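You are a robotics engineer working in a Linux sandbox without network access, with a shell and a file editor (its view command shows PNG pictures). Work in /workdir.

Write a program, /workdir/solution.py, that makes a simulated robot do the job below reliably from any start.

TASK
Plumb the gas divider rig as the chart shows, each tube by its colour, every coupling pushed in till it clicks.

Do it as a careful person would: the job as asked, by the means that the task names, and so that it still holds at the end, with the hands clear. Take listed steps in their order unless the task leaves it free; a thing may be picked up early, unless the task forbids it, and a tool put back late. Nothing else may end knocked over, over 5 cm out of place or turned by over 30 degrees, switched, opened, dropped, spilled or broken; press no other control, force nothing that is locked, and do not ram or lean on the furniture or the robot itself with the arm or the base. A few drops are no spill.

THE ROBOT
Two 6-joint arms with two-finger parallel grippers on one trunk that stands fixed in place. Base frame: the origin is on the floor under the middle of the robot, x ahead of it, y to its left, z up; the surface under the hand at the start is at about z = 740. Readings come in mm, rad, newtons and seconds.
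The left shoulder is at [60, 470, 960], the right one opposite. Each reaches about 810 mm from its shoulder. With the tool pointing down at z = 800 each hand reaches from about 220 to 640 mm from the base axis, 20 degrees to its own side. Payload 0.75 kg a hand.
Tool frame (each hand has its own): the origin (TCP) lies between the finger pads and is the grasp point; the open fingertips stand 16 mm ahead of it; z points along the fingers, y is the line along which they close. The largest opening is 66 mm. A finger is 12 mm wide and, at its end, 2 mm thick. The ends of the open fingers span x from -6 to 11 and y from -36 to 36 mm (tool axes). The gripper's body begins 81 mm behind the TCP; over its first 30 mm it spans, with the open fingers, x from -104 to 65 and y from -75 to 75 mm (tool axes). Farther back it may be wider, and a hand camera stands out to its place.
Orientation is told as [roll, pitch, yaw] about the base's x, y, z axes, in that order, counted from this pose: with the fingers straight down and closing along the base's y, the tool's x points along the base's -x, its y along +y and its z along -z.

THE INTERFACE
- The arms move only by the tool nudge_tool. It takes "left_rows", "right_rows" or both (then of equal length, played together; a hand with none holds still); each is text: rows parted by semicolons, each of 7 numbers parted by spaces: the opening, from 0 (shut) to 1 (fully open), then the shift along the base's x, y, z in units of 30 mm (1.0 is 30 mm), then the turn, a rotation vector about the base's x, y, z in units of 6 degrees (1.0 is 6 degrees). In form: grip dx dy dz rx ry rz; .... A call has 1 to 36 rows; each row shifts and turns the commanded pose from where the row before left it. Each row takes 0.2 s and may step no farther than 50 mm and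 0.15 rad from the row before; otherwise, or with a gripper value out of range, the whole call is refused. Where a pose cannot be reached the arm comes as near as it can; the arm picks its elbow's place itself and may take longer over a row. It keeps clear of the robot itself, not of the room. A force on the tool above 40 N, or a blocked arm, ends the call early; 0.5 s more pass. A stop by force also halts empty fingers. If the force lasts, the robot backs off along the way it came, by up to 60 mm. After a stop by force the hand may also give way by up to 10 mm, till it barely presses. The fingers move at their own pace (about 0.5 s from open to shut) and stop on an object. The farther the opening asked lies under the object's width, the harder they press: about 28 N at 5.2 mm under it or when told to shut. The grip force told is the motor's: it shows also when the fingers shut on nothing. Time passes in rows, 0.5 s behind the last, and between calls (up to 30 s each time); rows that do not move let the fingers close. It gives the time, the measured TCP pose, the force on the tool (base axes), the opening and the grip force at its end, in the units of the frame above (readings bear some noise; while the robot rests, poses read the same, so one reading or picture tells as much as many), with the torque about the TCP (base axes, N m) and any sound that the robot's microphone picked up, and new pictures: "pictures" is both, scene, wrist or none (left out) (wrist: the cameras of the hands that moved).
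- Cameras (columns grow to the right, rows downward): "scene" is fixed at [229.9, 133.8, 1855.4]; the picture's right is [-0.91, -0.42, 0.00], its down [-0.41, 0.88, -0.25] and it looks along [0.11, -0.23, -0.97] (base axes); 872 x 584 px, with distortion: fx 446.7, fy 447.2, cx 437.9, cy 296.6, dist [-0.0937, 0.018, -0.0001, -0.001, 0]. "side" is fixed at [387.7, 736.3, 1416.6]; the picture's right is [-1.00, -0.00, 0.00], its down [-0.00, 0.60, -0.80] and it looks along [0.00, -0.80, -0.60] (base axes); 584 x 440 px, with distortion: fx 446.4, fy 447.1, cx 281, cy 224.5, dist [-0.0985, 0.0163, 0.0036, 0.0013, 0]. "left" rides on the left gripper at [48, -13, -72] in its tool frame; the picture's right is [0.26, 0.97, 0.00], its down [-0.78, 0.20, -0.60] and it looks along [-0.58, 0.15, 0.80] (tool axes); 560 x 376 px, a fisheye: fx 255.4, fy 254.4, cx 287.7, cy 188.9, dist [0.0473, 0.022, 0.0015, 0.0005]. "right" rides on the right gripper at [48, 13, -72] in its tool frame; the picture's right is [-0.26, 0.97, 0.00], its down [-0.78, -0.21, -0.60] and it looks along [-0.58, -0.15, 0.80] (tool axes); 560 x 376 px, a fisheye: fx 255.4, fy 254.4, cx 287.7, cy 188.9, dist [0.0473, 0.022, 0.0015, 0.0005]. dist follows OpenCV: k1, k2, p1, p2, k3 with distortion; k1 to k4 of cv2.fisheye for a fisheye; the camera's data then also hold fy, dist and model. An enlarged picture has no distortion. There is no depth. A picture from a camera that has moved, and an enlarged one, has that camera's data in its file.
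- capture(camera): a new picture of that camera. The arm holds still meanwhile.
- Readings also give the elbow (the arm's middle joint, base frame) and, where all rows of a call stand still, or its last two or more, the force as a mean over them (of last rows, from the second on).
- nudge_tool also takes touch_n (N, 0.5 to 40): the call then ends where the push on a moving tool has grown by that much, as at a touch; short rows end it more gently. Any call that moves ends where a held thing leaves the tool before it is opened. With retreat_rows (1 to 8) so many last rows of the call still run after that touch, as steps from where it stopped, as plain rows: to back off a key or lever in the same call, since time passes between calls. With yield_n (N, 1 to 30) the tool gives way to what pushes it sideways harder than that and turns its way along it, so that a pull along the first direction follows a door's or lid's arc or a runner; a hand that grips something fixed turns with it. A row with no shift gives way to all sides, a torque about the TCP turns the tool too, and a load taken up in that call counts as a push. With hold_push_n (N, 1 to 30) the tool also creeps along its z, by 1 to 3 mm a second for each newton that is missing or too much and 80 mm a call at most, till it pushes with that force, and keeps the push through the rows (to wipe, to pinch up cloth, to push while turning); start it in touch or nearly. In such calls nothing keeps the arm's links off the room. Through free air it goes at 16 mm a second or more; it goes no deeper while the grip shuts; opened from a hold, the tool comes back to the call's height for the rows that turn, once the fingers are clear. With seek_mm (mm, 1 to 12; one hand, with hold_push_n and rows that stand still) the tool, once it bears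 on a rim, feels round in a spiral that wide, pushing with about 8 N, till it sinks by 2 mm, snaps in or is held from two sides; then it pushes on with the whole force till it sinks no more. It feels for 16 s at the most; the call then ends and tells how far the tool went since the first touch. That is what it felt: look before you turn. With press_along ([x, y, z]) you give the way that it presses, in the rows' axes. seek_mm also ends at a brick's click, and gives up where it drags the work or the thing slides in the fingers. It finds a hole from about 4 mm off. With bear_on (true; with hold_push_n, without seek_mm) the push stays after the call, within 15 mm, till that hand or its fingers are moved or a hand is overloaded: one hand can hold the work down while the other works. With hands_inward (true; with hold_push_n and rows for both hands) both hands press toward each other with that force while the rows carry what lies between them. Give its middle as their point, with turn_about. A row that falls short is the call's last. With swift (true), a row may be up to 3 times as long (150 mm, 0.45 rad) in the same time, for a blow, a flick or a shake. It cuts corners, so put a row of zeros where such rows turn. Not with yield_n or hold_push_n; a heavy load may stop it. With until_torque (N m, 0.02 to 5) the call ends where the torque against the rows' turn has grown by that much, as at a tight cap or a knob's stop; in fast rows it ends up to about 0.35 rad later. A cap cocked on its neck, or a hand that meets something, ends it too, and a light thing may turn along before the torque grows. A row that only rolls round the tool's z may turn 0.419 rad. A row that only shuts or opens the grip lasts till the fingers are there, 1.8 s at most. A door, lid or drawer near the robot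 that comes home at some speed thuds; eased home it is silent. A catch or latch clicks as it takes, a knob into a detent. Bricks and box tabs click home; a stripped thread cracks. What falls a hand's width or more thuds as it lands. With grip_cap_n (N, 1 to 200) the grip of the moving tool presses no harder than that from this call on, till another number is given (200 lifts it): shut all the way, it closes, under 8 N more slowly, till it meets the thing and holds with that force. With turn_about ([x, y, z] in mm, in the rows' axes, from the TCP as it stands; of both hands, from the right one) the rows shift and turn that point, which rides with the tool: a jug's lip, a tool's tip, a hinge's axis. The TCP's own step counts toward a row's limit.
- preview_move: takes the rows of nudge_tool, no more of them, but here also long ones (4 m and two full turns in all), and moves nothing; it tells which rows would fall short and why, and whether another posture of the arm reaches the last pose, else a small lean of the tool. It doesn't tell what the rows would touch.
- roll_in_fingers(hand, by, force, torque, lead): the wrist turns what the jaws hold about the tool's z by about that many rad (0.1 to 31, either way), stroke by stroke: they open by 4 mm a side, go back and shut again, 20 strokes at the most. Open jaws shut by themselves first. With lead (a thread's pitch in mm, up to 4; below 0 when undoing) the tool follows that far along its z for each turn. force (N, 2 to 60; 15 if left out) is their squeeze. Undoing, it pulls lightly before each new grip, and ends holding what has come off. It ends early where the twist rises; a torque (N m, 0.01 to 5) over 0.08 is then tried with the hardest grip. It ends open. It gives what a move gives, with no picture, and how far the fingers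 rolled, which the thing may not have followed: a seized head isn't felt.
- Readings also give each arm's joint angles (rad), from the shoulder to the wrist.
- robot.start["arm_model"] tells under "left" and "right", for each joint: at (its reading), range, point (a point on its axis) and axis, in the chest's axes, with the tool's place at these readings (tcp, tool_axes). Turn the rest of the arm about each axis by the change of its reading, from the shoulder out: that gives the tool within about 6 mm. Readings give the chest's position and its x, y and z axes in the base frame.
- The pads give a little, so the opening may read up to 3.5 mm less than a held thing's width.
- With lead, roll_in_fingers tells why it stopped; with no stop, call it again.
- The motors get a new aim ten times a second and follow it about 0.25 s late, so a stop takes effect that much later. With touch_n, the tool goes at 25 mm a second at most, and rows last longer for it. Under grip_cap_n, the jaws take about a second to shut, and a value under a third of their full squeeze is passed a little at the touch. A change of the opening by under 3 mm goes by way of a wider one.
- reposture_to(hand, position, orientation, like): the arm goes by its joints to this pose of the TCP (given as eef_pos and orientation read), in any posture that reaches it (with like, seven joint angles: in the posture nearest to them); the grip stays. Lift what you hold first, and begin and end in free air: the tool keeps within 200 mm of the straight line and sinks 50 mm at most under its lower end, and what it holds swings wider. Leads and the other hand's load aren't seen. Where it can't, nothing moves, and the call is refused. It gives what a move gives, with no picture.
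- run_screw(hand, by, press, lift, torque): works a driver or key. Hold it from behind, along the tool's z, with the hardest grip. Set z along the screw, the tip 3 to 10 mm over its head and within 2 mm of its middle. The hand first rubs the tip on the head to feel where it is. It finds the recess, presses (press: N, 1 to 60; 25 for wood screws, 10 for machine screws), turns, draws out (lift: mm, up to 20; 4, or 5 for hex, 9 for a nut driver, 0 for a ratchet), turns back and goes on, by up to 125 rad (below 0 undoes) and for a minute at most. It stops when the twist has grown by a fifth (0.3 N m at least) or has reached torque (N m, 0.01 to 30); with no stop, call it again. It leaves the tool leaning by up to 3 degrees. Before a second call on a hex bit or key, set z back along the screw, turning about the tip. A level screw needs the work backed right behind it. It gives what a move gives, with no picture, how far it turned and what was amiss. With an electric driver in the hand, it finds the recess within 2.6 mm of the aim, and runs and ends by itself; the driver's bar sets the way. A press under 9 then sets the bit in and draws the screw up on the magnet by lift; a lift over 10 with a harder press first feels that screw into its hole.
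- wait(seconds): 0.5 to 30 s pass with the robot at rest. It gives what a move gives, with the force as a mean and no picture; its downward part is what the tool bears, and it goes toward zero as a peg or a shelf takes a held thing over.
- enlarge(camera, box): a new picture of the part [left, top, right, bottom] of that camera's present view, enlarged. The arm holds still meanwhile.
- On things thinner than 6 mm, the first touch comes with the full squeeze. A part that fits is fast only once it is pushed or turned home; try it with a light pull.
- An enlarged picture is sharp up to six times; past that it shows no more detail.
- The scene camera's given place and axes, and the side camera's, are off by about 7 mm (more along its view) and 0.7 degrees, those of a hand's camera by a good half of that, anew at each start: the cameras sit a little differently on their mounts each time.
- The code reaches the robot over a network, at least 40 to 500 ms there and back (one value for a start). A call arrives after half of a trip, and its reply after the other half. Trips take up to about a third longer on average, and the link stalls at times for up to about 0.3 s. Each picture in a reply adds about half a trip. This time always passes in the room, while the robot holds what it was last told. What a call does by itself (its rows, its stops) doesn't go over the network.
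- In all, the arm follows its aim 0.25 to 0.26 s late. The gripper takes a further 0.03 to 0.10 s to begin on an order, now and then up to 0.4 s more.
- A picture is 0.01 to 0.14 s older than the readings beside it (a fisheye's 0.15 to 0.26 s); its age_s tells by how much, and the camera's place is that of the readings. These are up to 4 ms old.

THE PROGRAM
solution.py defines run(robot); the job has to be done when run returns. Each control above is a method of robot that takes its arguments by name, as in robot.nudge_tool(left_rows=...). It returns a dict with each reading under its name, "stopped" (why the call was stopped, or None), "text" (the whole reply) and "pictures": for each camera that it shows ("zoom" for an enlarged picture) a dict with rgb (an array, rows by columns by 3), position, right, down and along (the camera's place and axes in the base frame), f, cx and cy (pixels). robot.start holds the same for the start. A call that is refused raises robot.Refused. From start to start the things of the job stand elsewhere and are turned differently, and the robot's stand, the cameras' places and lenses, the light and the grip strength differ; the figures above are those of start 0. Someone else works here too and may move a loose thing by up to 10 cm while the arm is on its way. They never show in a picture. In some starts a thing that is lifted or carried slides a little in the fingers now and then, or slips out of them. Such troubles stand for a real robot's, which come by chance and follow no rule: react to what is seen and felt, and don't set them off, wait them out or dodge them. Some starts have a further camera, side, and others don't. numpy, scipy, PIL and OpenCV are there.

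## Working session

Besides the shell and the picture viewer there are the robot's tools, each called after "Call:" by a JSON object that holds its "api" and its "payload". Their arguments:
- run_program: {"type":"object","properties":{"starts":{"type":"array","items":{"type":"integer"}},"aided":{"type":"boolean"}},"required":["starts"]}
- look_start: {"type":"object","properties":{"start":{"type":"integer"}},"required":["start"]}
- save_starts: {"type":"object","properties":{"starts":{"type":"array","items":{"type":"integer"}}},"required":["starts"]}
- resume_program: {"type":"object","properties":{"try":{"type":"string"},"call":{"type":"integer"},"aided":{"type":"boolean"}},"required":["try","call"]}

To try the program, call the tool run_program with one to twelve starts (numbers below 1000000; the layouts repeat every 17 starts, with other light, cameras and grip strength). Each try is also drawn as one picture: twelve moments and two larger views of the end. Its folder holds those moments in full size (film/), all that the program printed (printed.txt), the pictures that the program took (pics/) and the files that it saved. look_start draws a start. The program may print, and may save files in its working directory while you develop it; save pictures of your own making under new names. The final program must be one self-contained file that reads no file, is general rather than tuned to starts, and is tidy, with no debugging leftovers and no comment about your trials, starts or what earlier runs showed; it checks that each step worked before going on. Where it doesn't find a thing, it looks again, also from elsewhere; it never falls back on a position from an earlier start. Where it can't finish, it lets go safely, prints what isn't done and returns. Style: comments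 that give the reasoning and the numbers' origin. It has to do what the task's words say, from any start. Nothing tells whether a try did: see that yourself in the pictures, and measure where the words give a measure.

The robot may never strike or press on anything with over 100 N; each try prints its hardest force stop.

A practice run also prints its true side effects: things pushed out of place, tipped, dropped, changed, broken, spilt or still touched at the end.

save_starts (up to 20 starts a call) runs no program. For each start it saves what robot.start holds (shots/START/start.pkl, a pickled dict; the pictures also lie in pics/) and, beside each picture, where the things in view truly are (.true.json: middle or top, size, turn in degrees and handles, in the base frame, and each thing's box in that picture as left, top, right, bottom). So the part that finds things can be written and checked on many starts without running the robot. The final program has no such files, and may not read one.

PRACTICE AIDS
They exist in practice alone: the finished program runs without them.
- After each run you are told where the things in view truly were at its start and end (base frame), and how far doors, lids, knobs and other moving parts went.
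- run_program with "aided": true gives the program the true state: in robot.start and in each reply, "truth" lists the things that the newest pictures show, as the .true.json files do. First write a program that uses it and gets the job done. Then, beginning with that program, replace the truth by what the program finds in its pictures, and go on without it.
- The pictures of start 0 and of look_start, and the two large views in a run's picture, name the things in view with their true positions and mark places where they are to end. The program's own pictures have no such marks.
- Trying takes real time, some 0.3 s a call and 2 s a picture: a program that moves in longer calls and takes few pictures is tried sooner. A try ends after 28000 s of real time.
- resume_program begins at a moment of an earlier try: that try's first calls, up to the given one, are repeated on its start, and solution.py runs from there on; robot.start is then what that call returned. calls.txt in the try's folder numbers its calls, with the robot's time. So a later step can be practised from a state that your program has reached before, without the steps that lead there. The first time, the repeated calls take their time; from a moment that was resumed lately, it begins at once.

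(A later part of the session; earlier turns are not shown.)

View /workdir/v/a.png

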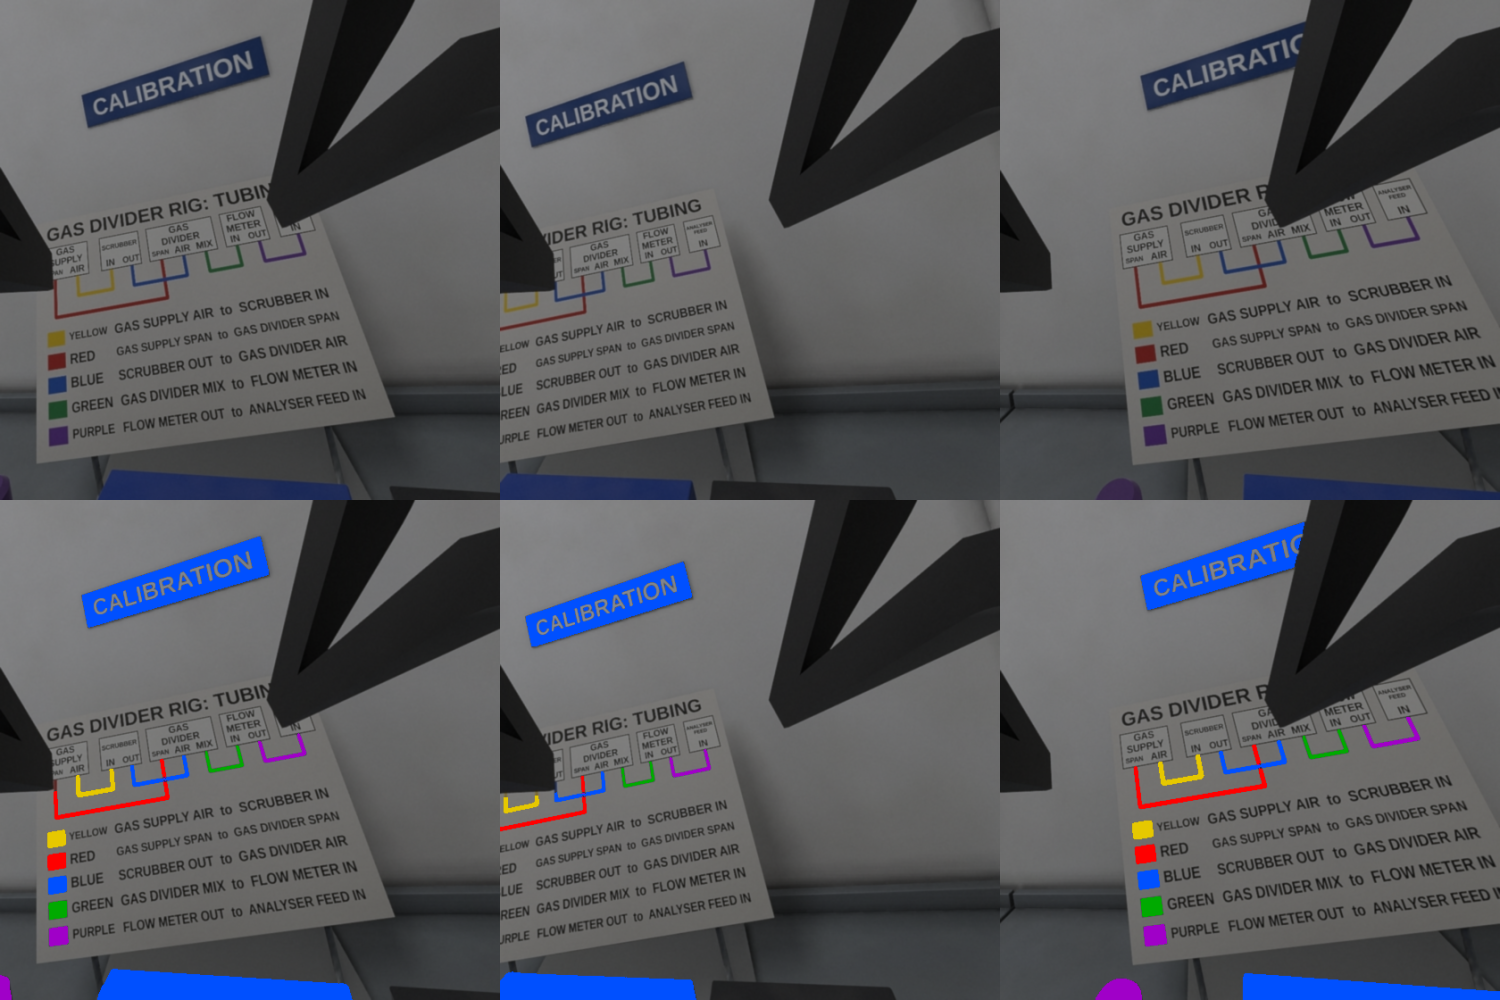

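```bash
cd /workdir && ls && wc -l src/*.py && cat build.sh && cat src/a_base.py src/b_vision.py
```

```text
__pycache__
an1.py
an2.py
an3.py
an4.py
an5.py
an6.py
bad.sh
build.sh
core.py
dev.py
e1.py
e10.py
e11.py
e2.py
e3.py
e4.py
e5.py
e6.py
e7.py
e8.py
e9.py
ed.py
mont.py
off.py
pics
runs
sh.sh
shots
solution.py
src
src_v1
src_v2
src_v3
start0
stops.py
sum.sh
t1.py
t10.py
t11.py
t12.py
t13.py
t14.py
t15.py
t16.py
t17.py
t18.py
t19.py
t2.py
t20.py
t21.py
t22.py
t23.py
t24.py
t25.py
t26.py
t27.py
t3.py
t4.py
t5.py
t6.py
t7.py
t8.py
t9.py
tail_dev.py
tail_res.py
v
vis.py
   193 src/a_base.py
   429 src/b_vision.py
   197 src/c_motion.py
   105 src/d_survey.py
   265 src/e_bench.py
   302 src/f_plan.py
   246 src/g_skills.py
   189 src/h_job.py
  1926 total
#!/bin/sh
cd /workdir; cat src/*.py > core.py
"""Plumbs the gas divider rig: five coloured tubes, ten push-in couplings.

The arms' readings are degrees off, so the program first calibrates each arm and its camera on the rig's row of
ports and on its own fingertips.  Then, one coupling at a time, it maps the bench with the hand cameras, picks a
coupling that lies free, measures it in the fingers, aims it at its port and pushes till it clicks.

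Lengths are in mm and angles in rad, unless a name or a comment says degrees.  A pose is (position, 3 x 3 axes).
Places are in the rig's frame: origin on the bench under the leftmost port, x into the panels, y to the left, z up.
"""
import copy
import itertools
from collections import Counter, namedtuple

import cv2
import numpy as np
from scipy.ndimage import map_coordinates
from scipy.optimize import least_squares
from scipy.spatial import cKDTree

DEG = np.pi / 180
X, Y, Z = np.eye(3)
DOWNWARD = np.diag([-1.0, 1.0, -1.0])       # the tool's axes at zero roll, pitch and yaw

# ---------------------------------------------------------------------------------------------------------------
# The things of the job.  Sizes are measured in calibrated pictures; where the things stand is found anew each time.

BENCH = 740.0               # its height in the robot's base frame
PORT_NAMES = ['supply SPAN', 'supply AIR', 'scrubber IN', 'scrubber OUT', 'divider SPAN', 'divider AIR',
              'divider MIX', 'flow meter IN', 'flow meter OUT', 'analyser feed IN']
PORTS = np.array([[0, -s, 40.0] for s in (0, 74, 184, 250, 344, 412, 480, 574, 640, 752)])
RING_RADIUS = 12.1          # outer edge of the dark line round a port's brass disc
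BRASS_RADIUS = 11.1         # inner edge of that line
BORE_RADIUS = 3.5           # the dark middle
# The five cases, as (low corner, high corner).
CASES = np.array([[[0, -112, 0], [80, 38, 100]], [[0, -282, 0], [80, -152, 100]], [[0, -517, 0], [100, -307, 140]],
                  [[0, -672, 0], [90, -542, 160]], [[0, -802, 0], [80, -702, 100]]], float)
# With them: the scrubber's cartridge, the chart behind, the wall on the right, the robot's stand at the bench's edge.
OBSTACLES = np.vstack([CASES, [[[12, -240, 0], [62, -194, 170]], [[115, -990, 0], [400, 150, 400]],
                               [[-900, -1500, 0], [400, -990, 900]], [[-900, -990, 0], [-330, 500, 105]]]])
CHART_X = 280.0             # about how far behind the panels the chart's diagram is
HUES = {'red': 0, 'yellow': 47, 'green': 135, 'blue': 215, 'purple': 275}      # degrees, after white balance
BRASS_HUE = 40

# A coupling along its own axis, counted from the middle of its coloured body: (from, to, radius).
BODY, COLLAR, STEM = (-14.0, 14.0, 7.3), (-20.0, -14.0, 4.5), (14.0, 28.0, 3.0)
TUBE_RADIUS, TUBE_LENGTH = 2.0, 400.0
HOME = STEM[1] - STEM[0]    # how deep the stem is in the port when the body meets the panel
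LYING = 7.0                 # height of the axis of a coupling on the bench

# ---------------------------------------------------------------------------------------------------------------
# The hand, in the tool frame.  For a finger, y counts outward from the inner face of its tip.

# Three straight edges of a finger that its camera sees against the room: front, tip and rear.
FINGER_EDGES = np.array([[[-1.25, 0, 16], [-12.0, 2.9, -15]], [[8.45, 0, 16], [-1.25, 0, 16]],
                         [[12.9, 11.1, -5], [8.45, 2.65, 16]]])
# Cross sections of a finger, from the tip up: z, x from, x to, y from, y to.
FINGER = np.array([[16, -1.3, 8.5, 0, 2.7], [-30, -17, 18.2, 4.3, 21], [-37, -19.5, 24.5, 5, 25],
                   [-47, -23, 27, 6, 30], [-62, -23, 22, 7, 34]])
# The gripper's body, its slide bar, its camera, two steps of its housing and the wrist, as (low corner, high corner).
HAND_BOXES = np.array([[[-40, -35, -96], [38, 35, -81]], [[-22, -75, -96], [22, 75, -62]],
                       [[36, -27, -92], [65, 27, -62]], [[-116, -24, -135], [-84, 24, -95]],
                       [[-84, -24, -140], [-60, 24, -106]], [[-35, -35, -230], [35, 35, -96]]], float)
# Middle of the pads, 5 mm from their end: there lies a coupling's axis when the fingertips touch the bench.
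PAD = np.array([3.5, 0, 11.0])
FULL_OPENING = 66.0
PICK_OPENING = 30.0         # 8 mm to spare on each side of a coupling


class Setback(Exception):
    """A step didn't work; the job goes on from a fresh look at the bench."""


def unit(v):
    return v / np.maximum(np.linalg.norm(v, axis=-1, keepdims=True), 1e-12)


def rotation(vector):
    return cv2.Rodrigues(np.asarray(vector, float))[0]


def rotation_vector(axes):
    sine = np.array([axes[2, 1] - axes[1, 2], axes[0, 2] - axes[2, 0], axes[1, 0] - axes[0, 1]]) / 2
    return unit(sine) * np.arctan2(np.linalg.norm(sine), (np.trace(axes) - 1) / 2)


def wrap(angle):
    return (angle + np.pi) % (2 * np.pi) - np.pi


def heading(yaw, pitch=0.0, roll=0.0):
    """Axes whose x points along yaw, raised by pitch, and rolled about that line."""
    return rotation(Z * yaw) @ rotation(-Y * pitch) @ rotation(X * roll)


def hand_axes(yaw, tilt, roll=0.0):
    """Tool axes with the fingers pointing down, swung forward by tilt, and rolled about the level line along yaw."""
    return heading(yaw, 0, roll) @ rotation(-Y * tilt) @ DOWNWARD


def to_world(pose, points):
    return pose[0] + points @ pose[1].T


def to_local(pose, points):
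    return (points - pose[0]) @ pose[1]


def compose(outer, inner):
    return to_world(outer, inner[0]), outer[1] @ inner[1]


def invert(pose):
    return -pose[0] @ pose[1], pose[1].T


def shifted(pose, shift):
    return pose[0] + shift, pose[1]


def grid(*ranges):
    return np.stack(np.meshgrid(*ranges, indexing='ij'), -1).reshape(-1, len(ranges))


# ---------------------------------------------------------------------------------------------------------------
# Arms

class Arm:
    """One arm's kinematics, calibration and newest readings.

    Its six angles are: waist, upper arm from the vertical, elbow bend, forearm roll, wrist bend and wrist roll.
    What the readings are off by is, to about a millimetre, a fixed offset in each angle and in the shoulder's pose.
    """

    def __init__(self, name, start):
        self.name = name
        self.side = 1 if name == 'left' else -1
        model = start['arm_model'][name]
        shoulder, elbow, wrist = (np.array(model['point'][i]) for i in (1, 3, 5))
        self.upper, self.fore = np.linalg.norm(elbow - shoulder), np.linalg.norm(wrist - elbow)
        self.reach = np.linalg.norm(np.array(model['tcp']) - wrist)
        self.told_shoulder = shoulder + np.array(start['chest position'])
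        # Until the rig is found, places count from the bench's level under the robot.
        self.shoulder = self.told_shoulder - Z * BENCH, np.eye(3)
        self.offsets = np.zeros(6)
        self.read(start)
        picture = start['pictures'][name]
        camera = np.array(picture['position']) - self.told_shoulder, camera_axes(picture)
        self.mount = self.told_mount = compose(invert(self.chain(self.read_angles)), camera)
        self.lens = Lens(picture)

    def read(self, reply):
        roll, pitch, yaw = reply[self.name + '_orientation']
        pose = np.array(reply[self.name + '_eef_pos']) - self.told_shoulder, heading(yaw, -pitch, roll) @ DOWNWARD
        self.read_angles = self.solve(pose, bent_back=reply[self.name + '_joint angles'][5] < 0)
        self.opening = reply[self.name + '_opening']
        self.force = np.array(reply[self.name + '_ft_force'])

    def chain(self, q):
        """The tool's pose from the shoulder."""
        waist = rotation(Z * q[0])
        fore = waist @ rotation(Y * (q[1] + q[2]))
        axes = fore @ rotation(Z * q[3]) @ rotation(Y * q[4]) @ rotation(Z * q[5])
        elbow = self.upper * waist @ np.array([np.sin(q[1]), 0, np.cos(q[1])])
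        return elbow + self.fore * fore[:, 2] + self.reach * axes[:, 2], axes

    def solve(self, pose, bent_back=False):
        """The inverse of chain(), elbow up.  Out of reach the arm comes out straight, which strain() refuses."""
        x, y, z = pose[0] - self.reach * pose[1][:, 2]
        cosine = (x * x + y * y + z * z - self.upper ** 2 - self.fore ** 2) / (2 * self.upper * self.fore)
        bend = np.arccos(min(cosine, 1))
        lean = np.arctan2(np.hypot(x, y), z) - np.arctan2(self.fore * np.sin(bend),
                                                          self.upper + self.fore * np.cos(bend))
        waist = np.arctan2(y, x)
        m = (rotation(Z * waist) @ rotation(Y * (lean + bend))).T @ pose[1]
        s = -1 if bent_back else 1
        return np.array([waist, lean, bend, np.arctan2(s * m[1, 2], s * m[0, 2]),
                         s * np.arccos(min(m[2, 2], 1)), np.arctan2(s * m[2, 1], -s * m[2, 0])])

    def forward(self, angles):
        return compose(self.shoulder, self.chain(angles))

    def inverse(self, pose):
        return self.solve(compose(invert(self.shoulder), pose))

    @property
    def angles(self):
        return self.read_angles + self.offsets

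    @property
    def pose(self):
        return self.forward(self.angles)


# ---------------------------------------------------------------------------------------------------------------
# Pictures

def camera_axes(picture):
    u, _, vt = np.linalg.svd(np.array([picture['right'], picture['down'], picture['along']], float).T)
    return u @ vt


class Lens:
    """Pixels from directions in the camera's own axes and back, for a fisheye or an enlarged picture."""

    def __init__(self, picture):
        self.focal = np.array([picture['f'], picture.get('fy', picture['f'])], float)
        self.centre = np.array([picture['cx'], picture['cy']], float)
        self.fisheye = np.array(picture['dist']) if picture.get('model') == 'fisheye' else None
        self.size = np.array(picture['rgb'].shape[1::-1])

    def _bend(self, angle):
        return angle * np.polyval(np.r_[self.fisheye[::-1], 1], angle * angle)

    def pixels(self, points):
        if self.fisheye is None:
            flat = points[..., :2] / np.maximum(points[..., 2:], 1e-3)
        else:
            off_axis = np.linalg.norm(points[..., :2], axis=-1, keepdims=True)
            flat = unit(points[..., :2]) * self._bend(np.arctan2(off_axis, points[..., 2:]))
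        return flat * self.focal + self.centre

    def rays(self, pixels):
        flat = (np.asarray(pixels, float) - self.centre) / self.focal
        if self.fisheye is None:
            return unit(np.concatenate([flat, np.ones_like(flat[..., :1])], -1))
        table = np.linspace(0, 1.6, 800)
        angle = np.interp(np.linalg.norm(flat, axis=-1, keepdims=True), self._bend(table), table)
        return np.concatenate([unit(flat) * np.sin(angle), np.cos(angle)], -1)


class View:
    """A hand camera's picture, white-balanced, with the arm's readings at that moment."""

    def __init__(self, arm, picture):
        self.arm, self.read_angles, self.opening = arm, arm.read_angles, arm.opening
        self.lens = Lens(picture)
        rgb = cv2.GaussianBlur(np.asarray(picture['rgb'], np.float32), (0, 0), 0.6)
        # Bench, panels and walls are grey and fill most of any picture, so the median colour is the cast.
        light = rgb[::4, ::4].reshape(-1, 3) + 1
        light = light[light.min(1) > 0.5 * np.percentile(light.min(1), 85)]
        self.rgb = rgb / np.median(light / light.mean(1, keepdims=True), 0).astype(np.float32)
        self.level = float(np.median(light))
        self.hsv = cv2.cvtColor(self.rgb, cv2.COLOR_RGB2HSV)
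        self.seen, self.masks = self.beyond_fingers(), {}
        self.place()

    def place(self):
        """Sets the tool's and the camera's pose by the arm's present calibration."""
        self.tool = self.arm.forward(self.read_angles + self.arm.offsets)
        self.pose = compose(self.tool, self.arm.mount)

    def project(self, points):
        return self.lens.pixels(to_local(self.pose, points))

    def rays(self, pixels):
        return self.lens.rays(pixels) @ self.pose[1].T

    def at_height(self, pixels, height):
        rays = self.rays(pixels)
        return self.pose[0] + rays * (height - self.pose[0][2]) / np.minimum(rays[..., 2:], -1e-3)

    def at_depth(self, pixels, x):
        rays = self.rays(pixels)
        return self.pose[0] + rays * (x - self.pose[0][0]) / np.maximum(rays[..., :1], 1e-3)

    def scale(self, points):
        """Pixels to a millimetre at these points."""
        local = to_local(self.pose, points)
        return self.lens.focal[0] / (local[..., 2] if self.lens.fisheye is None else np.linalg.norm(local, axis=-1))

    def mask(self, hue, strength=1.0):
        """1 where the picture has this hue.  The tubes' hues lie 45 degrees or more apart; the bench is grey."""
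        if (hue, strength) not in self.masks:
            h, s, v = cv2.split(self.hsv)
            self.masks[hue, strength] = ((abs((h - hue + 180) % 360 - 180) < 22) & (s > 0.3 * strength)
                                         & (s * v > 0.13 * strength * self.level)).astype(np.uint8)
        return self.masks[hue, strength]

    def foreign(self, colour, margin=1):
        """True on the other colours and within so many pixels of them, where blur mixes the hues."""
        others = sum(self.mask(hue) for name, hue in HUES.items() if name != colour)
        return cv2.dilate(others, np.ones((2 * margin + 1,) * 2)) > 0

    def verdict(self, colour):
        """1 on a tube of this colour, -1 where there is none, and 0 where it is faint, hidden or may be the rig."""
        if colour not in self.masks:
            own = (self.mask(HUES[colour]) > 0) & ~self._on_rig(colour)
            bare = (self.seen > 0) & (self.mask(HUES[colour], 0.55) == 0) & ~self.foreign(colour)
            self.masks[colour] = own.astype(np.int8) - bare
        return self.masks[colour]

    def _on_rig(self, colour):
        """Where this colour may be the rig's: yellow on the brass ports, any colour behind the grey front panels."""
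        on_rig = self.mask(HUES[colour]) > 0
        points = self.at_depth(np.argwhere(on_rig)[:, ::-1], 0)[:, None, 1:]
        on_panel = ((points > CASES[:5, 0, 1:] + 6) & (points < CASES[:5, 1, 1:] - 6)).all(2).any(1)
        on_port = np.linalg.norm(points - PORTS[:, 1:], axis=2).min(1) < RING_RADIUS + 3
< truncated lines 378-416 >
...ls[..., 0]], np.float32, order=1, cval=outside)


def fit_outline(outline, image, start, spread, reaches, least_step, prior=None):
    """Moves a model till its outline lies on the image's edges.

    outline(x) gives a function from parameters to the pixels of the edge points in sight at x, and for each point
    the direction in which the image should fall.  Edges are sought within each of the reaches (pixels) in turn.
    Gives the parameters, and which points ended on an edge.
    """
    x = np.array(start, float)
    prior = x.copy() if prior is None else prior
    half = max(0.8, reaches[-1] / 3)
    for reach in reaches:
        pixels_at, normals = outline(x)
        pixels = pixels_at(x)
        offsets = np.linspace(-reach, reach, 41 + 2 * int(reach))
        probes = pixels[:, None] + offsets[:, None] * normals[:, None]
        across = half * normals[:, None]
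        along = across[..., ::-1] * [1, -1]
        steps = np.nan_to_num(sum(sample(image, probes + k * along - across) - sample(image, probes + k * along + across)
                                  for k in (-1, 0, 1)) / 3)
        best = (steps * (1 - 0.3 * (offsets / reach) ** 2)).argmax(1)
        index = np.arange(len(best))
        edges, weights = probes[index, best], np.clip(steps[index, best] / least_step - 0.5, 0, 1)
        noise = reach / 5

        def misses(y):
            return ((pixels_at(y) - edges) * normals).sum(1) / noise

        x = least_squares(lambda y: np.r_[soften(misses(y)) * weights, (y - prior) / spread], x, x_scale=spread,
                          max_nfev=8).x
    return x, (abs(misses(x)) < 2) & (weights > 0.3)


def soften(misses):
    """Residuals whose squares grow only logarithmically (Cauchy's loss), so that wrong matches count little."""
    return np.sign(misses) * np.sqrt(np.log1p(misses * misses))


def left_normals(pixels, ahead):
    return unit(ahead - pixels)[:, ::-1] * [-1, 1]


def fit_mount(views):
    """The camera's true place on the hand, from the edges of the open fingers, and the share of them found."""
    # The dark fingers stay put while the room moves behind them, so each pixel's brightest value shows them best.
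    view, grey = views[0], np.max([view.rgb.mean(2) for view in views], 0) / np.mean([view.level for view in views])
    points, ahead = [], []
    for side, ((a, b), count) in itertools.product((1, -1), zip(FINGER_EDGES, (14, 6, 12))):
        line = np.linspace(a + 0.12 * (b - a), a + 0.88 * (b - a), count) + Y * view.opening / 2
        points.append(line * [1, side, 1])
        ahead.append((line + side * 0.01 * (b - a)) * [1, side, 1])
    points, ahead = np.vstack(points), np.vstack(ahead)
    told = view.arm.told_mount

    def mount(x):
        return told[0] + x[:3], told[1] @ rotation(x[3:])

    def pixels_at(x, which=points):
        return view.lens.pixels(to_local(mount(x), which))

    normals = left_normals(pixels_at(np.zeros(6)), pixels_at(np.zeros(6), ahead))
    dark = -np.minimum(grey, 0.9)
    # The mount is off by about 4 mm each way; try all shifts up to four times that, then refine the best.
    shifts = grid(*[np.arange(-16, 16.1, 1.0)] * 3)
    trial = view.lens.pixels((points[::2] - told[0] - shifts[:, None]) @ told[1])
    pixel = view.lens.focal[0] / 100
    falls = sample(dark, trial - pixel * normals[::2], 0) - sample(dark, trial + pixel * normals[::2], 0)
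    start = np.r_[shifts[falls.clip(-0.1, 0.3).sum(1).argmax()], 0, 0, 0]
    x, found = fit_outline(lambda x: (pixels_at, normals), -grey, start,
                           np.r_[[4.0] * 3, [0.2 * DEG] * 3], pixel * np.array([1.5, 0.8, 0.5]), 0.05, np.zeros(6))
    return mount(x), found.mean()


# ---------------------------------------------------------------------------------------------------------------
# The chart

def drawn_lines(view, colour):
    """The pieces of line in this colour that show behind the rig, each as its points' y and z."""
    mask = view.mask(HUES[colour], 0.7) * view.seen
    count, patches = cv2.connectedComponents(mask)
    depth = cv2.distanceTransform(mask, cv2.DIST_L2, 5)
    for patch in (patches == k for k in range(1, count)):
        points = view.at_depth(np.argwhere(patch)[:, ::-1], CHART_X)
        # The lines are 5 mm wide and 25 mm or more long; the legend's squares are 20 mm wide.
        thin = 2 * depth[patch].max() < 14 * view.scale(points[0])
        if thin and np.ptp(points, axis=0).max() > 20 and points[:, 2].min() > 0:
            yield points[:, 1:]


def read_chart(view):
    """Each colour's left and right port, or None if this view doesn't show the whole diagram.

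    The diagram has the ports in a row, in the rig's order, and draws each tube as a U that hangs from two of them.
    """
    lines = [(colour, line) for colour in HUES for line in drawn_lines(view, colour)]
    if not lines:
        return None
    row = np.median([line[:, 1].max() for _, line in lines])
    ends = []
    for colour in HUES:
        own = [line for name, line in lines if name == colour and abs(line[:, 1].max() - row) < 30]
        if not own:
            return None
        points = np.vstack(own)
        middle = (points[:, 0].min() + points[:, 0].max()) / 2
        ends += [leg[leg[:, 1].argmax()] for leg in (points[points[:, 0] >= middle], points[points[:, 0] <= middle])]
    # If a part is hidden or something else was taken for a line, the ten ends don't stand apart in one straight row.
    y, z = np.transpose(ends)
    if np.diff(np.sort(y)).min() < 12 or abs(np.polyval(np.polyfit(y, z, 1), y) - z).max() > 6:
        return None
    return dict(zip(HUES, np.argsort(np.argsort(-y)).reshape(-1, 2).tolist()))


# ---------------------------------------------------------------------------------------------------------------
# Ports

def find_discs(view):
    """Pixels of the middles of brass ellipses with a dark middle."""
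    brass = view.mask(BRASS_HUE)
    middles = []
    for contour in cv2.findContours(brass, cv2.RETR_EXTERNAL, cv2.CHAIN_APPROX_NONE)[0]:
        if len(contour) < 14:
            continue
        middle, (short, long), angle = cv2.fitEllipse(contour)
        if not 0.3 * long < short or short < 3 or not np.all((np.array(middle) > long / 2)
                                                             & (middle < view.lens.size - long / 2)):
            continue
        rim = contour[:, 0] - np.array(middle)
        radii = np.linalg.norm(rim @ rotation(Z * angle * DEG)[:2, :2] / [short / 2, long / 2], axis=1)
        darker = sample(view.rgb[..., 0], np.array([middle]))[0] / np.median(sample(view.rgb[..., 0], middle + 0.7 * rim))
        if np.sqrt(np.mean((radii - 1) ** 2)) * short / 2 < 0.42 + 0.005 * short and darker < 0.85:
            middles.append(middle)
    return np.array(middles).reshape(-1, 2)


def name_discs(view, discs):
    """Which port each disc is, as {port: pixel}, from the row's uneven spacing alone.

    A camera that is turned wrongly shows the row under a projective map.  Each three discs matched to three ports
    give such a map; the right one brings at least three more discs onto ports.
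    """
    points = view.at_height(discs, PORTS[0, 2])[:, :2]
    order = np.argsort(-points[:, 1])
    points, discs = points[order], discs[order]
    places = -PORTS[:, 1]
    triples = places[np.array(list(itertools.combinations(range(len(places)), 3)))]
    best, best_score = {}, 0
    for three in map(list, itertools.combinations(range(len(points)), 3)):
        along = unit(points[three[2]] - points[three[0]])
        t = (points - points[three[1]]) @ along
        in_line = abs((points - points[three[0]]) @ [along[1], -along[0]]) < 6
        if in_line.sum() < 6 or not in_line[three[1]] or np.diff(t[three]).min() < 30:
            continue
        # place = (a t + b) / (c t + 1)
        system = np.stack([np.broadcast_to(t[three], triples.shape), np.ones_like(triples), -triples * t[three]], -1)
        a, b, c = np.linalg.solve(system, triples[..., None]).transpose(1, 0, 2)
        misses = abs(((a * t + b) / (c * t + 1))[..., None] - places)
        near = (misses.min(2) < 5) & in_line
        likely = (abs(np.log(abs(a - b * c))) < 0.3) & (abs(c) < 8e-4)     # what 10 degrees of error can do
        scores = (near * (1 - misses.min(2) / 10)).sum(1) * likely[:, 0] * (near.sum(1) >= 6)
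        k = scores.argmax()
        if scores[k] > best_score:
            best_score, best = scores[k], {int(misses[k, i].argmin()): discs[i] for i in np.flatnonzero(near[k])}
    return best


def fit_port(view, middle, hidden):
    """Where a port truly is by this close view, and how many edge points say so.  hidden(pixels) masks the coupling."""
    angles = np.linspace(0, 2 * np.pi, 60, endpoint=False)
    outward = np.c_[0 * angles, np.cos(angles), np.sin(angles)]
    # The picture darkens inward at the ring's outer edge and at the bore, and outward at the edge of the brass.
    points = np.vstack([outward * RING_RADIUS, outward * BRASS_RADIUS, outward[::2] * BORE_RADIUS])
    falls = np.vstack([-outward, outward, -outward[::2]])
    tangents = np.cross(falls, X)
    red = view.rgb[..., 0] / view.level
    pixel = view.scale(middle)

    def outline(x):
        pixels = view.project(x + points)
        keep = (sample(view.seen, pixels, 0) > 0.5) & ~hidden(pixels)
        normals = left_normals(pixels, view.project(x + points + 0.01 * tangents))
        normals *= np.sign(((view.project(x + points + 0.01 * falls) - pixels) * normals).sum(1))[:, None]
        return (lambda y: view.project(y + points[keep])), normals[keep]

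    pixels_at, normals = outline(middle)
    if len(normals) < 20:
        return middle, 0
    shifts = grid([0], *[np.arange(-7, 7.1, 0.35)] * 2)
    trial = pixels_at((middle + shifts)[:, None])
    steps = np.nan_to_num(sample(red, trial - 0.35 * pixel * normals) - sample(red, trial + 0.35 * pixel * normals))
    start = middle + shifts[steps.clip(-0.15, 0.15).sum(1).argmax()]
    x, found = fit_outline(outline, red, start, np.array([1.0, 3.0, 3.0]), pixel * np.array([0.7, 0.5, 0.4]), 0.04, middle)
    return x, int(found.sum())


# ---------------------------------------------------------------------------------------------------------------
# Couplings

def ray_hits(origin, rays, part):
    """How far each ray goes till it meets a cylinder (from, to, radius) along x; inf where it misses."""
    low, high, radius = part
    (ox, oy, oz), (dx, dy, dz) = np.moveaxis(origin, -1, 0), np.moveaxis(rays, -1, 0)
    a, b = dy * dy + dz * dz + 1e-12, dy * oy + dz * oz
    root = b * b - a * (oy * oy + oz * oz - radius ** 2)
    half = np.sqrt(np.maximum(root, 0))
    ends = (low - ox) / (dx + 1e-12), (high - ox) / (dx + 1e-12)
    enter, leave = np.maximum((-b - half) / a, np.minimum(*ends)), np.minimum((-b + half) / a, np.maximum(*ends))
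    return np.where((root > 0) & (enter < leave) & (enter > 0), enter, np.inf)


def part_in_sight(view, pose, pixels, parts):
    """Index of the part of a coupling at this pose (or at each of a stack of poses) that each pixel shows, or -1."""
    origin, rays = (view.pose[0] - pose[0])[..., None, :] @ pose[1], view.rays(pixels) @ pose[1]
    depths = np.array([ray_hits(origin, rays, part) for part in parts])
    return np.where(np.isfinite(depths.min(0)), depths.argmin(0), -1)


def best_match(views, colour, pose_of, trials, spacing=1.5):
    """Of these trial parameters, those whose drawing of a coupling agrees best with the views, and the agreement.

    That is the area in mm2, in the mean view, that has the right colour less the area that hasn't: 600 at best.
    """
    parts = [BODY, (COLLAR[0] - 14, COLLAR[0], TUBE_RADIUS), COLLAR, STEM]
    poses = [np.array(stack) for stack in zip(*map(pose_of, trials))]
    middle = poses[0].mean(0)
    patch = grid(*[np.arange(-42, 42.1, spacing)] * 2)
    scores = np.zeros(len(trials))
    for view in views:
        scale = view.scale(middle)
        axes = view.project(poses[0] + np.linspace(-32, 26, 9)[:, None, None] * poses[1][..., 0]).reshape(-1, 2)
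        pixels = view.project(middle) + scale * patch
        pixels = pixels[cKDTree(axes).query(pixels)[0] < 9 * scale]
        own = sample(np.maximum(view.verdict(colour), 2.0 * view.mask(HUES[colour]) - 1), pixels, 0)
        brass = (2 * sample(view.mask(BRASS_HUE), pixels, 0) - 1) * abs(own)
        part = part_in_sight(view, poses, pixels, parts)
        scores += np.array([own, own, -own, brass, 0 * own])[part, np.arange(len(pixels))].sum(1)
    return trials[scores.argmax()], scores.max() * spacing ** 2 / len(views)


def refine_match(views, colour, pose_of, x, steps):
    """Improves a match by trying a step either way in each parameter, with ever shorter steps."""
    moves = grid(*[(0, -step, step) if step else (0,) for step in steps])
    for share in (1, 0.6, 0.3):
        x, score = best_match(views, colour, pose_of, x + share * moves)
    return x, score


def coupling_outline(view, pose_of, seen):
    """The outline function (see fit_outline) of a coupling's coloured body."""
    rear, front, radius = BODY
    # Parts 0 and 1 are the body and its bevelled rear end.  No edge is trusted beside the collar, which mirrors
    # the body, the tube, which bends, and the stem, whose brass looks yellow.
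    parts = [(rear + 1, front, radius), (rear, front, radius - 1), (*COLLAR[:2], COLLAR[2] + 0.3),
             (-45, COLLAR[0], TUBE_RADIUS + 1), (*STEM[:2], STEM[2] + 0.5)]
    angles = np.linspace(0, 2 * np.pi, 56, endpoint=False)
    circle = np.c_[0 * angles, np.cos(angles), np.sin(angles)]

    def outline(x):
        pose = pose_of(x)
        eye = to_local(pose, view.pose[0])
        sides = np.arctan2(eye[2], eye[1]) + np.array([1, -1]) * np.arccos(min(1, radius / np.hypot(*eye[1:])))
        points = np.vstack([circle * radius + X * end for end in parts[0][:2]]
                           + [grid(np.arange(rear + 2, front, 2), [radius * np.cos(angle)], [radius * np.sin(angle)])
                              for angle in sides])
        tangents = np.where(np.arange(len(points))[:, None] < 2 * len(circle), np.cross(X, points), X)
        pixels = view.project(to_world(pose, points))
        normals = left_normals(pixels, view.project(to_world(pose, points + 0.01 * tangents)))
        step = 0.25 * view.scale(pose[0]) * normals
        behind, ahead = (part_in_sight(view, pose, pixels + k * step, parts) for k in (-1, 1))
        falls = (behind >= 0).astype(int) - (ahead >= 0)
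        keep = (falls != 0) & (behind < 2) & (ahead < 2) & (sample(seen, pixels, 0) > 0.5)
        return (lambda y: view.project(to_world(pose_of(y), points[keep]))), (normals * falls[:, None])[keep]

    return outline


def lying_pose(x):
    return x[:3], heading(x[3], x[4])


def held_pose(x):
    """A coupling's pose in the tool frame from its middle, the hand's tilt against it and its skew in the jaws."""
    return x[:3], hand_axes(x[4], x[3]).T
```

```bash
cd /workdir && cat src/c_motion.py src/d_survey.py
```

```text
# ---------------------------------------------------------------------------------------------------------------
# Moving

# Points over the hand's surface, 20 mm apart at the most.
HAND_POINTS = np.vstack([grid(*[np.linspace(a, b, 2 + int((b - a) / 20)) for a, b in box.T]) for box in HAND_BOXES]
                        + finger_points(PICK_OPENING, 3))
# How stiff the joints are, in N m to the rad: from how far they gave way while the hand pushed on a port.
STIFFNESS = np.array([240, 500, 450, 70, 140, 50.0])
# From its shoulder, where a hand waits: above the rig's height and out of the other arm's way.
ASIDE = np.array([290, 0, 20])


def clearance(pose):
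    """Room to spare round the hand.  The fingers, which the camera watches, get 4 mm; the rest 10 mm or more."""
    points, body = to_world(pose, HAND_POINTS), HAND_POINTS[:, 2] < -60
    outside = np.maximum(OBSTACLES[:, 0] - points[:, None], points[:, None] - OBSTACLES[:, 1]).max(2).min(1)
    return min((outside - np.where(body, 10, 4)).min(), points[body, 2].min() - 2 * BODY[2])


def fingertip_height(pose, opening):
    return to_world(pose, grid(FINGER[0, 1:3], [-opening / 2, opening / 2], FINGER[0, :1]))[:, 2].min()


def ramp(value, start, end):
    return max(0.0, (value / DEG - start) / (end - start))


class Hand(Arm):
    """An arm together with the calls that move it and look through its camera."""

    def __init__(self, robot, name):
        super().__init__(name, robot.start)
        self.robot = robot
        self.grip = min(1.0, self.opening / FULL_OPENING)
        # A joint moves only once its command leads by its band, which friction sets.  These first values come from
        # reversing in 1 mm steps; they change with the load, so each short reversal measures them anew.
        self.band = np.array([3.0, 15.0, 8.5, 2.0, 3.5, 1.5]) * 1e-3
        self.usual_band = self.band.copy()
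        self.lead = np.zeros(6)
        self.knows_rig = self.clicked = False

    def strain(self, angles):
        """0 for an easy posture, 1 at the edge of the reach, of a joint's range, or of the wrist's dead point."""
        q = angles - self.offsets
        return max(ramp(q[1], 68, 78.5), ramp(q[2], 65, 25), ramp(abs(q[3]), 120, 160), ramp(q[4], 24, 11),
                   ramp(q[4], 108, 122), ramp(abs(q[5]), 130, 168))

    def route(self, start, poses, pace=30.0):
        """Joint angles, one set per row, that take the TCP from the start angles in straight lines through the poses.

        The wrist's joints turn evenly, so that the way between two good postures never crosses its dead point.
        """
        route = [start]
        for pose in poses:
            first, last = route[-1], self.inverse(pose)
            origin = self.forward(first)[0]
            count = int(max(np.linalg.norm(pose[0] - origin), 300 * abs(last - first).max()) / pace) + 1
            for share in np.arange(1, count) / count:
                q = first + share * (last - first)
                for _ in range(5):
                    q[:3] += 0.7 * (self.inverse((origin + share * (pose[0] - origin), self.forward(q)[1])) - q)[:3]
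                route.append(q)
            route.append(last)
        return route[1:]

    def passable(self, route):
        """Whether a route is in reach and clear of the rig.  It may begin in a tight spot if it gets no tighter."""
        strains = [self.strain(q) for q in route]
        gaps = [clearance(self.forward(q)) for q in route]
        return max(strains) <= max(1.15, strains[0]) and min(gaps) >= min(-1.0, gaps[0])

    def call(self, control, **arguments):
        try:
            reply = control(**arguments)
        except self.robot.Refused as refusal:
            raise Setback('a call for the %s arm was refused: %s' % (self.name, refusal)) from refusal
        self.clicked |= any(sound in str(reply.get('heard')) for sound in ('snap', 'click'))
        return reply

    def play(self, aims, rest, **options):
        """Takes the command through these joint aims, holds it for some rows, and gives the last reply."""
        poses = [self.forward(q) for q in [self.read_angles + self.lead] + aims]
        steps = []
        for a, b in zip(poses, poses[1:]):
            shift, turn = b[0] - a[0], rotation_vector(b[1] @ a[1].T)
            parts = int(max(np.linalg.norm(shift) / 45, np.linalg.norm(turn) / 0.14)) + 1
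            steps += [np.r_[shift / 30, turn / (6 * DEG)] / parts] * parts
        rows = [' '.join('%.5f' % v for v in (self.grip, *step)) for step in steps + [np.zeros(6)] * rest]
        while rows:
            reply = self.call(self.robot.nudge_tool, **{self.name + '_rows': ';'.join(rows[:36])}, **options)
            rows = [] if reply['stopped'] else rows[36:]
            self.read(reply)
        return reply

    def follow(self, route, rest=1, touching=False, **options):
        """Moves along a route, each joint's command leading by its band.  A stop raises Setback."""
        before, old_lead = self.read_angles, self.lead
        lead, turned_at, aims = self.lead, self.angles, []
        for q in route:
            moving = abs(q - turned_at) > 1e-3
            lead = np.where(moving, self.band * np.sign(q - turned_at), lead)
            turned_at = np.where(moving, q, turned_at)
            aims.append(q - self.offsets + lead)
        reply = self.play(aims, rest, **options)
        moved, trailing = self.read_angles - before, aims[-1] - self.read_angles
        way = np.sign(lead)
        at_edge = (moved * way > 1.5e-3) | (trailing * way > self.band)
        if not touching and not reply['stopped'] and abs(moved[:3]).max() < 0.15:
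            reversed_now = at_edge & (old_lead * way < -0.9 * self.band)
            measured = np.clip((trailing * way + self.band) / 2, 0.5 * self.usual_band, 1.6 * self.usual_band)
            self.band = np.where(reversed_now, measured, self.band)
        self.lead = trailing if touching else np.where(at_edge, way * self.band, trailing.clip(-self.band, self.band))
        print('   ', getattr(self.robot, 'n', 0), self.name, self.pose[0].round(1), 'err', (self.pose[0] - self.forward(route[-1])[0]).round(1), (rotation_vector(self.pose[1] @ self.forward(route[-1])[1].T) / DEG).round(1), 'q', (self.read_angles / DEG).round().astype(int), 'dq', ((self.angles - route[-1]) * 1e3).round().astype(int), 'band', (self.band * 1e3).round().astype(int), 'F', self.force, self.opening, reply['stopped'] or '', reply.get('heard', ''), reply['time'], flush=True)  #D
        self.check(reply)
        return reply

    def move(self, *poses, pace=30.0, **options):
        return self.follow(self.route(self.angles, poses, pace), **options)

    def travel(self, pose, via=(), **options):
        """Goes through free air: straight if that is clear of the rig, else drawn back and up on the way."""
        here = via[-1] if via else self.pose
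        for lift in (None, [-50, 0, 30], [-90, 0, 100]):
            detour = [] if lift is None else [shifted(here, lift), shifted(pose, lift)]
            route = self.route(self.angles, [*via, *detour, pose])
            if self.passable([self.angles] + route):
                return self.follow(route, **options)
        raise Setback('no clear way for the %s arm' % self.name)

    def press(self, pose, force):
        """Pushes with the pads from this pose.

        A command that merely lies farther ahead makes the soft wrist swerve, which cocks a coupling and jams it.  So
        each joint's command leads by just what that joint gives way under its share of the force.
        """
        q = self.inverse(pose)
        levers = np.array([to_world(self.forward(q + 1e-3 * turn), PAD) - to_world(pose, PAD) for turn in np.eye(6)])
        way = ((self.inverse(shifted(pose, unit(force))) - q) / 3e-4).clip(-1, 1)
        aim = q - self.offsets + way * self.band + levers @ force / STIFFNESS
        reply = self.play([(self.read_angles + self.lead + aim) / 2, aim], 1)
        self.lead = aim - self.read_angles
        print('   ', getattr(self.robot, 'n', 0), 'press', force[0], (self.pose[0] - pose[0]).round(1), (rotation_vector(self.pose[1] @ pose[1].T) / DEG).round(1), 'F', self.force, reply['stopped'] or '', reply.get('heard', ''), [(t['centre'], t['yaw'], t['tilt']) for t in reply.get('truth', []) if 'coupling' in t['name'] and np.linalg.norm(np.array(t['centre']) - reply[self.name + '_eef_pos']) < 45])  #D
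        self.check(reply)

    def check(self, reply):
        if reply['stopped']:
            self.lead = np.zeros(6)     # a stop sets the command to where the arm is
            raise Setback('the %s arm %s' % (self.name, reply['stopped']))

    def relax(self):
        """Takes the command back to where the arm is, so that it presses on nothing."""
        self.play([self.read_angles], 1)
        self.lead = np.zeros(6)

        """The gripper may begin half a second late, so this waits till the fingers are there or have stopped."""
        self.grip = opening / FULL_OPENING
        for waited in range(4):
            before = self.opening
            self.play([], 1)
            if abs(self.opening - opening) < 1.5 or (waited and abs(self.opening - before) < 0.5):
                return

    def stand_aside(self):
        pose = self.shoulder[0] + ASIDE, DOWNWARD
        if np.linalg.norm(self.pose[0] - pose[0]) > 40:
            self.travel(pose, rest=0) if self.knows_rig else self.move(pose, rest=0)

    def look_from(self, pose):
        # A fisheye picture is up to 0.26 s old and the arm follows 0.26 s late: two rows of rest cover both.
        reply = (self.travel if self.knows_rig else self.move)(pose, rest=2, pictures='wrist')
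        return View(self, reply['pictures'][self.name])

    def overlook(self, spot, height):
        """A pose at this height from which the camera sees a spot of the bench, or None if that is out of reach.

        The spot comes midway between the picture's edge and the fingertips.  Far from its shoulder the hand leans,
        to keep the elbow bent.
        """
        poses = []
        for tilt, roll in ((4, 0), (8, 10), (10, 20), (15, 30), (25, 35), (-12, 0), (-25, 0)):
            axes = hand_axes(-self.side * 15 * DEG, tilt * DEG, -self.side * roll * DEG)
            eye, sight = axes @ self.mount[0], axes @ rotation(-Y * 11 * DEG) @ Z
            poses.append((np.r_[spot, 0] + sight * (height + eye[2]) / sight[2] - eye, axes))
        return min((pose for pose in poses if self.strain(self.inverse(pose)) < 1 and clearance(pose) > 10),
                   key=lambda pose: max(0.5, self.strain(self.inverse(pose))), default=None)

    def zoom(self, points):
        """An enlarged view that takes in these points."""
        local = to_local(compose(self.pose, self.mount), points)
        pixels = self.lens.pixels(local)
        middle, half = (pixels.min(0) + pixels.max(0)) / 2, np.clip(np.ptp(pixels, axis=0).max() / 2, 45, 150)
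        middle = middle.clip(half, self.lens.size - half)
        box = [int(v) for v in np.r_[middle - half, middle + half]]
        return View(self, self.call(self.robot.enlarge, camera=self.name, box=box)['pictures']['zoom'])


# ---------------------------------------------------------------------------------------------------------------
# Calibration

class Survey:
    """Finds where an arm stands against the rig, and its joints' offsets, from views of the ports."""

    # The TCP's x, its distance in y from the arm's own end of the row, and z; then yaw toward the arm's own side,
    # tilt and roll in degrees.  They spread each joint over its working range and keep the ports above the fingers.
    POSTURES = [(-130, 90, 225, -15, 15, 0), (-100, 170, 170, -50, 20, -15), (-90, 170, 100, -15, 30, -15),
                (-110, 300, 130, -15, 38, 0), (-110, 340, 150, 10, 36, 25), (-110, 190, 170, 15, 30, 10)]
    # How far each parameter is usually off: the shoulder's place (unknown along the bench) and lean, the six joints
    # (the waist also takes up the rig's yaw), and the camera's turn about the pads.
    SPREAD = np.r_[500, 500, 5, np.array([0.5, 0.5, 4, 0.7, 0.7, 2, 2, 2.5, 0.3, 0.3, 0.3]) * DEG]

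    def __init__(self, hand):
        self.hand, self.place, self.mount = hand, hand.told_shoulder - Z * BENCH, hand.told_mount
        hand.shoulder, hand.offsets, hand.knows_rig = (self.place, np.eye(3)), np.zeros(6), False
        self.sightings = []             # (view, {port: pixel})
        self.x = np.zeros(len(self.SPREAD))

    def _misses(self, x):
        """Applies the parameters to the arm, and gives how far the ports then show from their places, in mm."""
        turn = rotation(x[11:])
        self.hand.shoulder = self.place + x[:3], rotation([x[3], x[4], 0])
        self.hand.offsets = x[5:11].copy()
        self.hand.mount = compose((PAD - turn @ PAD, turn), self.mount)
        misses = []
        for view, named in self.sightings:
            view.place()
            ports = PORTS[list(named)]
            misses.append((view.project(ports) - list(named.values())) / view.scale(ports)[:, None])
        return np.vstack(misses)

    def _adjust(self):
        for noise in (8.0, 1.0):
            self.x = least_squares(lambda x: np.r_[3 * soften(self._misses(x).ravel() / noise), x / self.SPREAD],
                                   self.x, x_scale=np.minimum(self.SPREAD, 10), max_nfev=12, ftol=1e-3).x
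        return np.linalg.norm(self._misses(self.x), axis=1)

    @staticmethod
    def _match(view):
        """Names the discs by where the ports are expected; the whole row may be shifted by up to 30 mm."""
        discs = find_discs(view)
        gaps = (discs[:, None] - view.project(PORTS)) / view.scale(PORTS)[:, None]
        best = {}
        for shift in sorted(gaps[np.linalg.norm(gaps, axis=2) < 30], key=np.linalg.norm):
            near = np.argwhere(np.linalg.norm(gaps - shift, axis=2) < 14)
            best = max(best, {int(port): discs[disc] for disc, port in near}, key=len)
        return best

    def _find_mount(self):
        """Fits the camera's place to the open fingers, with several parts of the room behind them."""
        self.hand.grip, views = 1.0, []
        for yaw, tilt in ((0, 0), (-25, -12), (25, -20), (-45, 10), (10, 25)):
            axes = hand_axes(self.hand.side * yaw * DEG, tilt * DEG)
            views.append(self.hand.look_from((self.place + ASIDE, axes)))
            if len(views) >= 3:
                self.mount, found = fit_mount(views)
                print('mount', self.mount[0].round(1), found, [(fit_mount([v])[0][0].round(1), fit_mount([v])[1]) for v in views])  #D
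                if found > 0.9:
                    return
        raise Setback("the %s camera doesn't show the fingers clearly" % self.hand.name)

    def _find_row(self):
        """Looks for the row of ports from several places well above everything on the bench."""
        side = self.hand.side
        for x, y, tilt in ((300, 150, 35), (280, 60, 42), (350, 240, 25), (340, 330, 35), (260, 150, 15)):
            view = self.hand.look_from((np.array([x, side * y, 240]), hand_axes(-side * 20 * DEG, tilt * DEG)))
            named = name_discs(view, find_discs(view))
            print('row', self.hand.name, sorted(named))  #D
            if named:
                self.sightings.append((view, named))
                places = view.at_height(np.array(list(named.values())), PORTS[0, 2])
                self.x[:2] = np.median(PORTS[list(named)] - places, 0)[:2]
                self._adjust()
                self.hand.knows_rig = True
                return
        raise Setback("the %s camera doesn't find the rig's ports" % self.hand.name)

    def run(self):
        hand = self.hand
        self._find_mount()
        hand.grip = 0.0                 # shut fingers hide the least
        self._find_row()
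        for farther in (0, 40):
            for x, y, z, yaw, tilt, roll in self.POSTURES:
                place = np.array([x - farther, -y if hand.side > 0 else PORTS[-1, 1] + y, z + farther])
                pose = place, hand_axes(hand.side * yaw * DEG, tilt * DEG, -hand.side * roll * DEG)
                if hand.strain(hand.inverse(pose)) > 1 or clearance(pose) < 25:
                    print('skip posture', x, y, z, hand.strain(hand.inverse(pose)), clearance(pose))  #D
                    continue
                view = hand.look_from(pose)
                named = self._match(view)
                if named:
                    self.sightings.append((view, named))
                    before = np.linalg.norm(self._misses(self.x), axis=1)[-len(named):].round(1)  #D
                    self._adjust()
                    print('posture', sorted(named), before)  #D
            misses = self._adjust()
            print('survey', len(misses), np.percentile(misses, [50, 90, 100]).round(2), self.x[:3].round(1), (self.x[3:] / DEG).round(2))  #D
            if len(self.sightings) >= 5 and np.median(misses) < 1.5:
                return
        raise Setback("the %s camera's views of the ports don't agree" % hand.name)
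```

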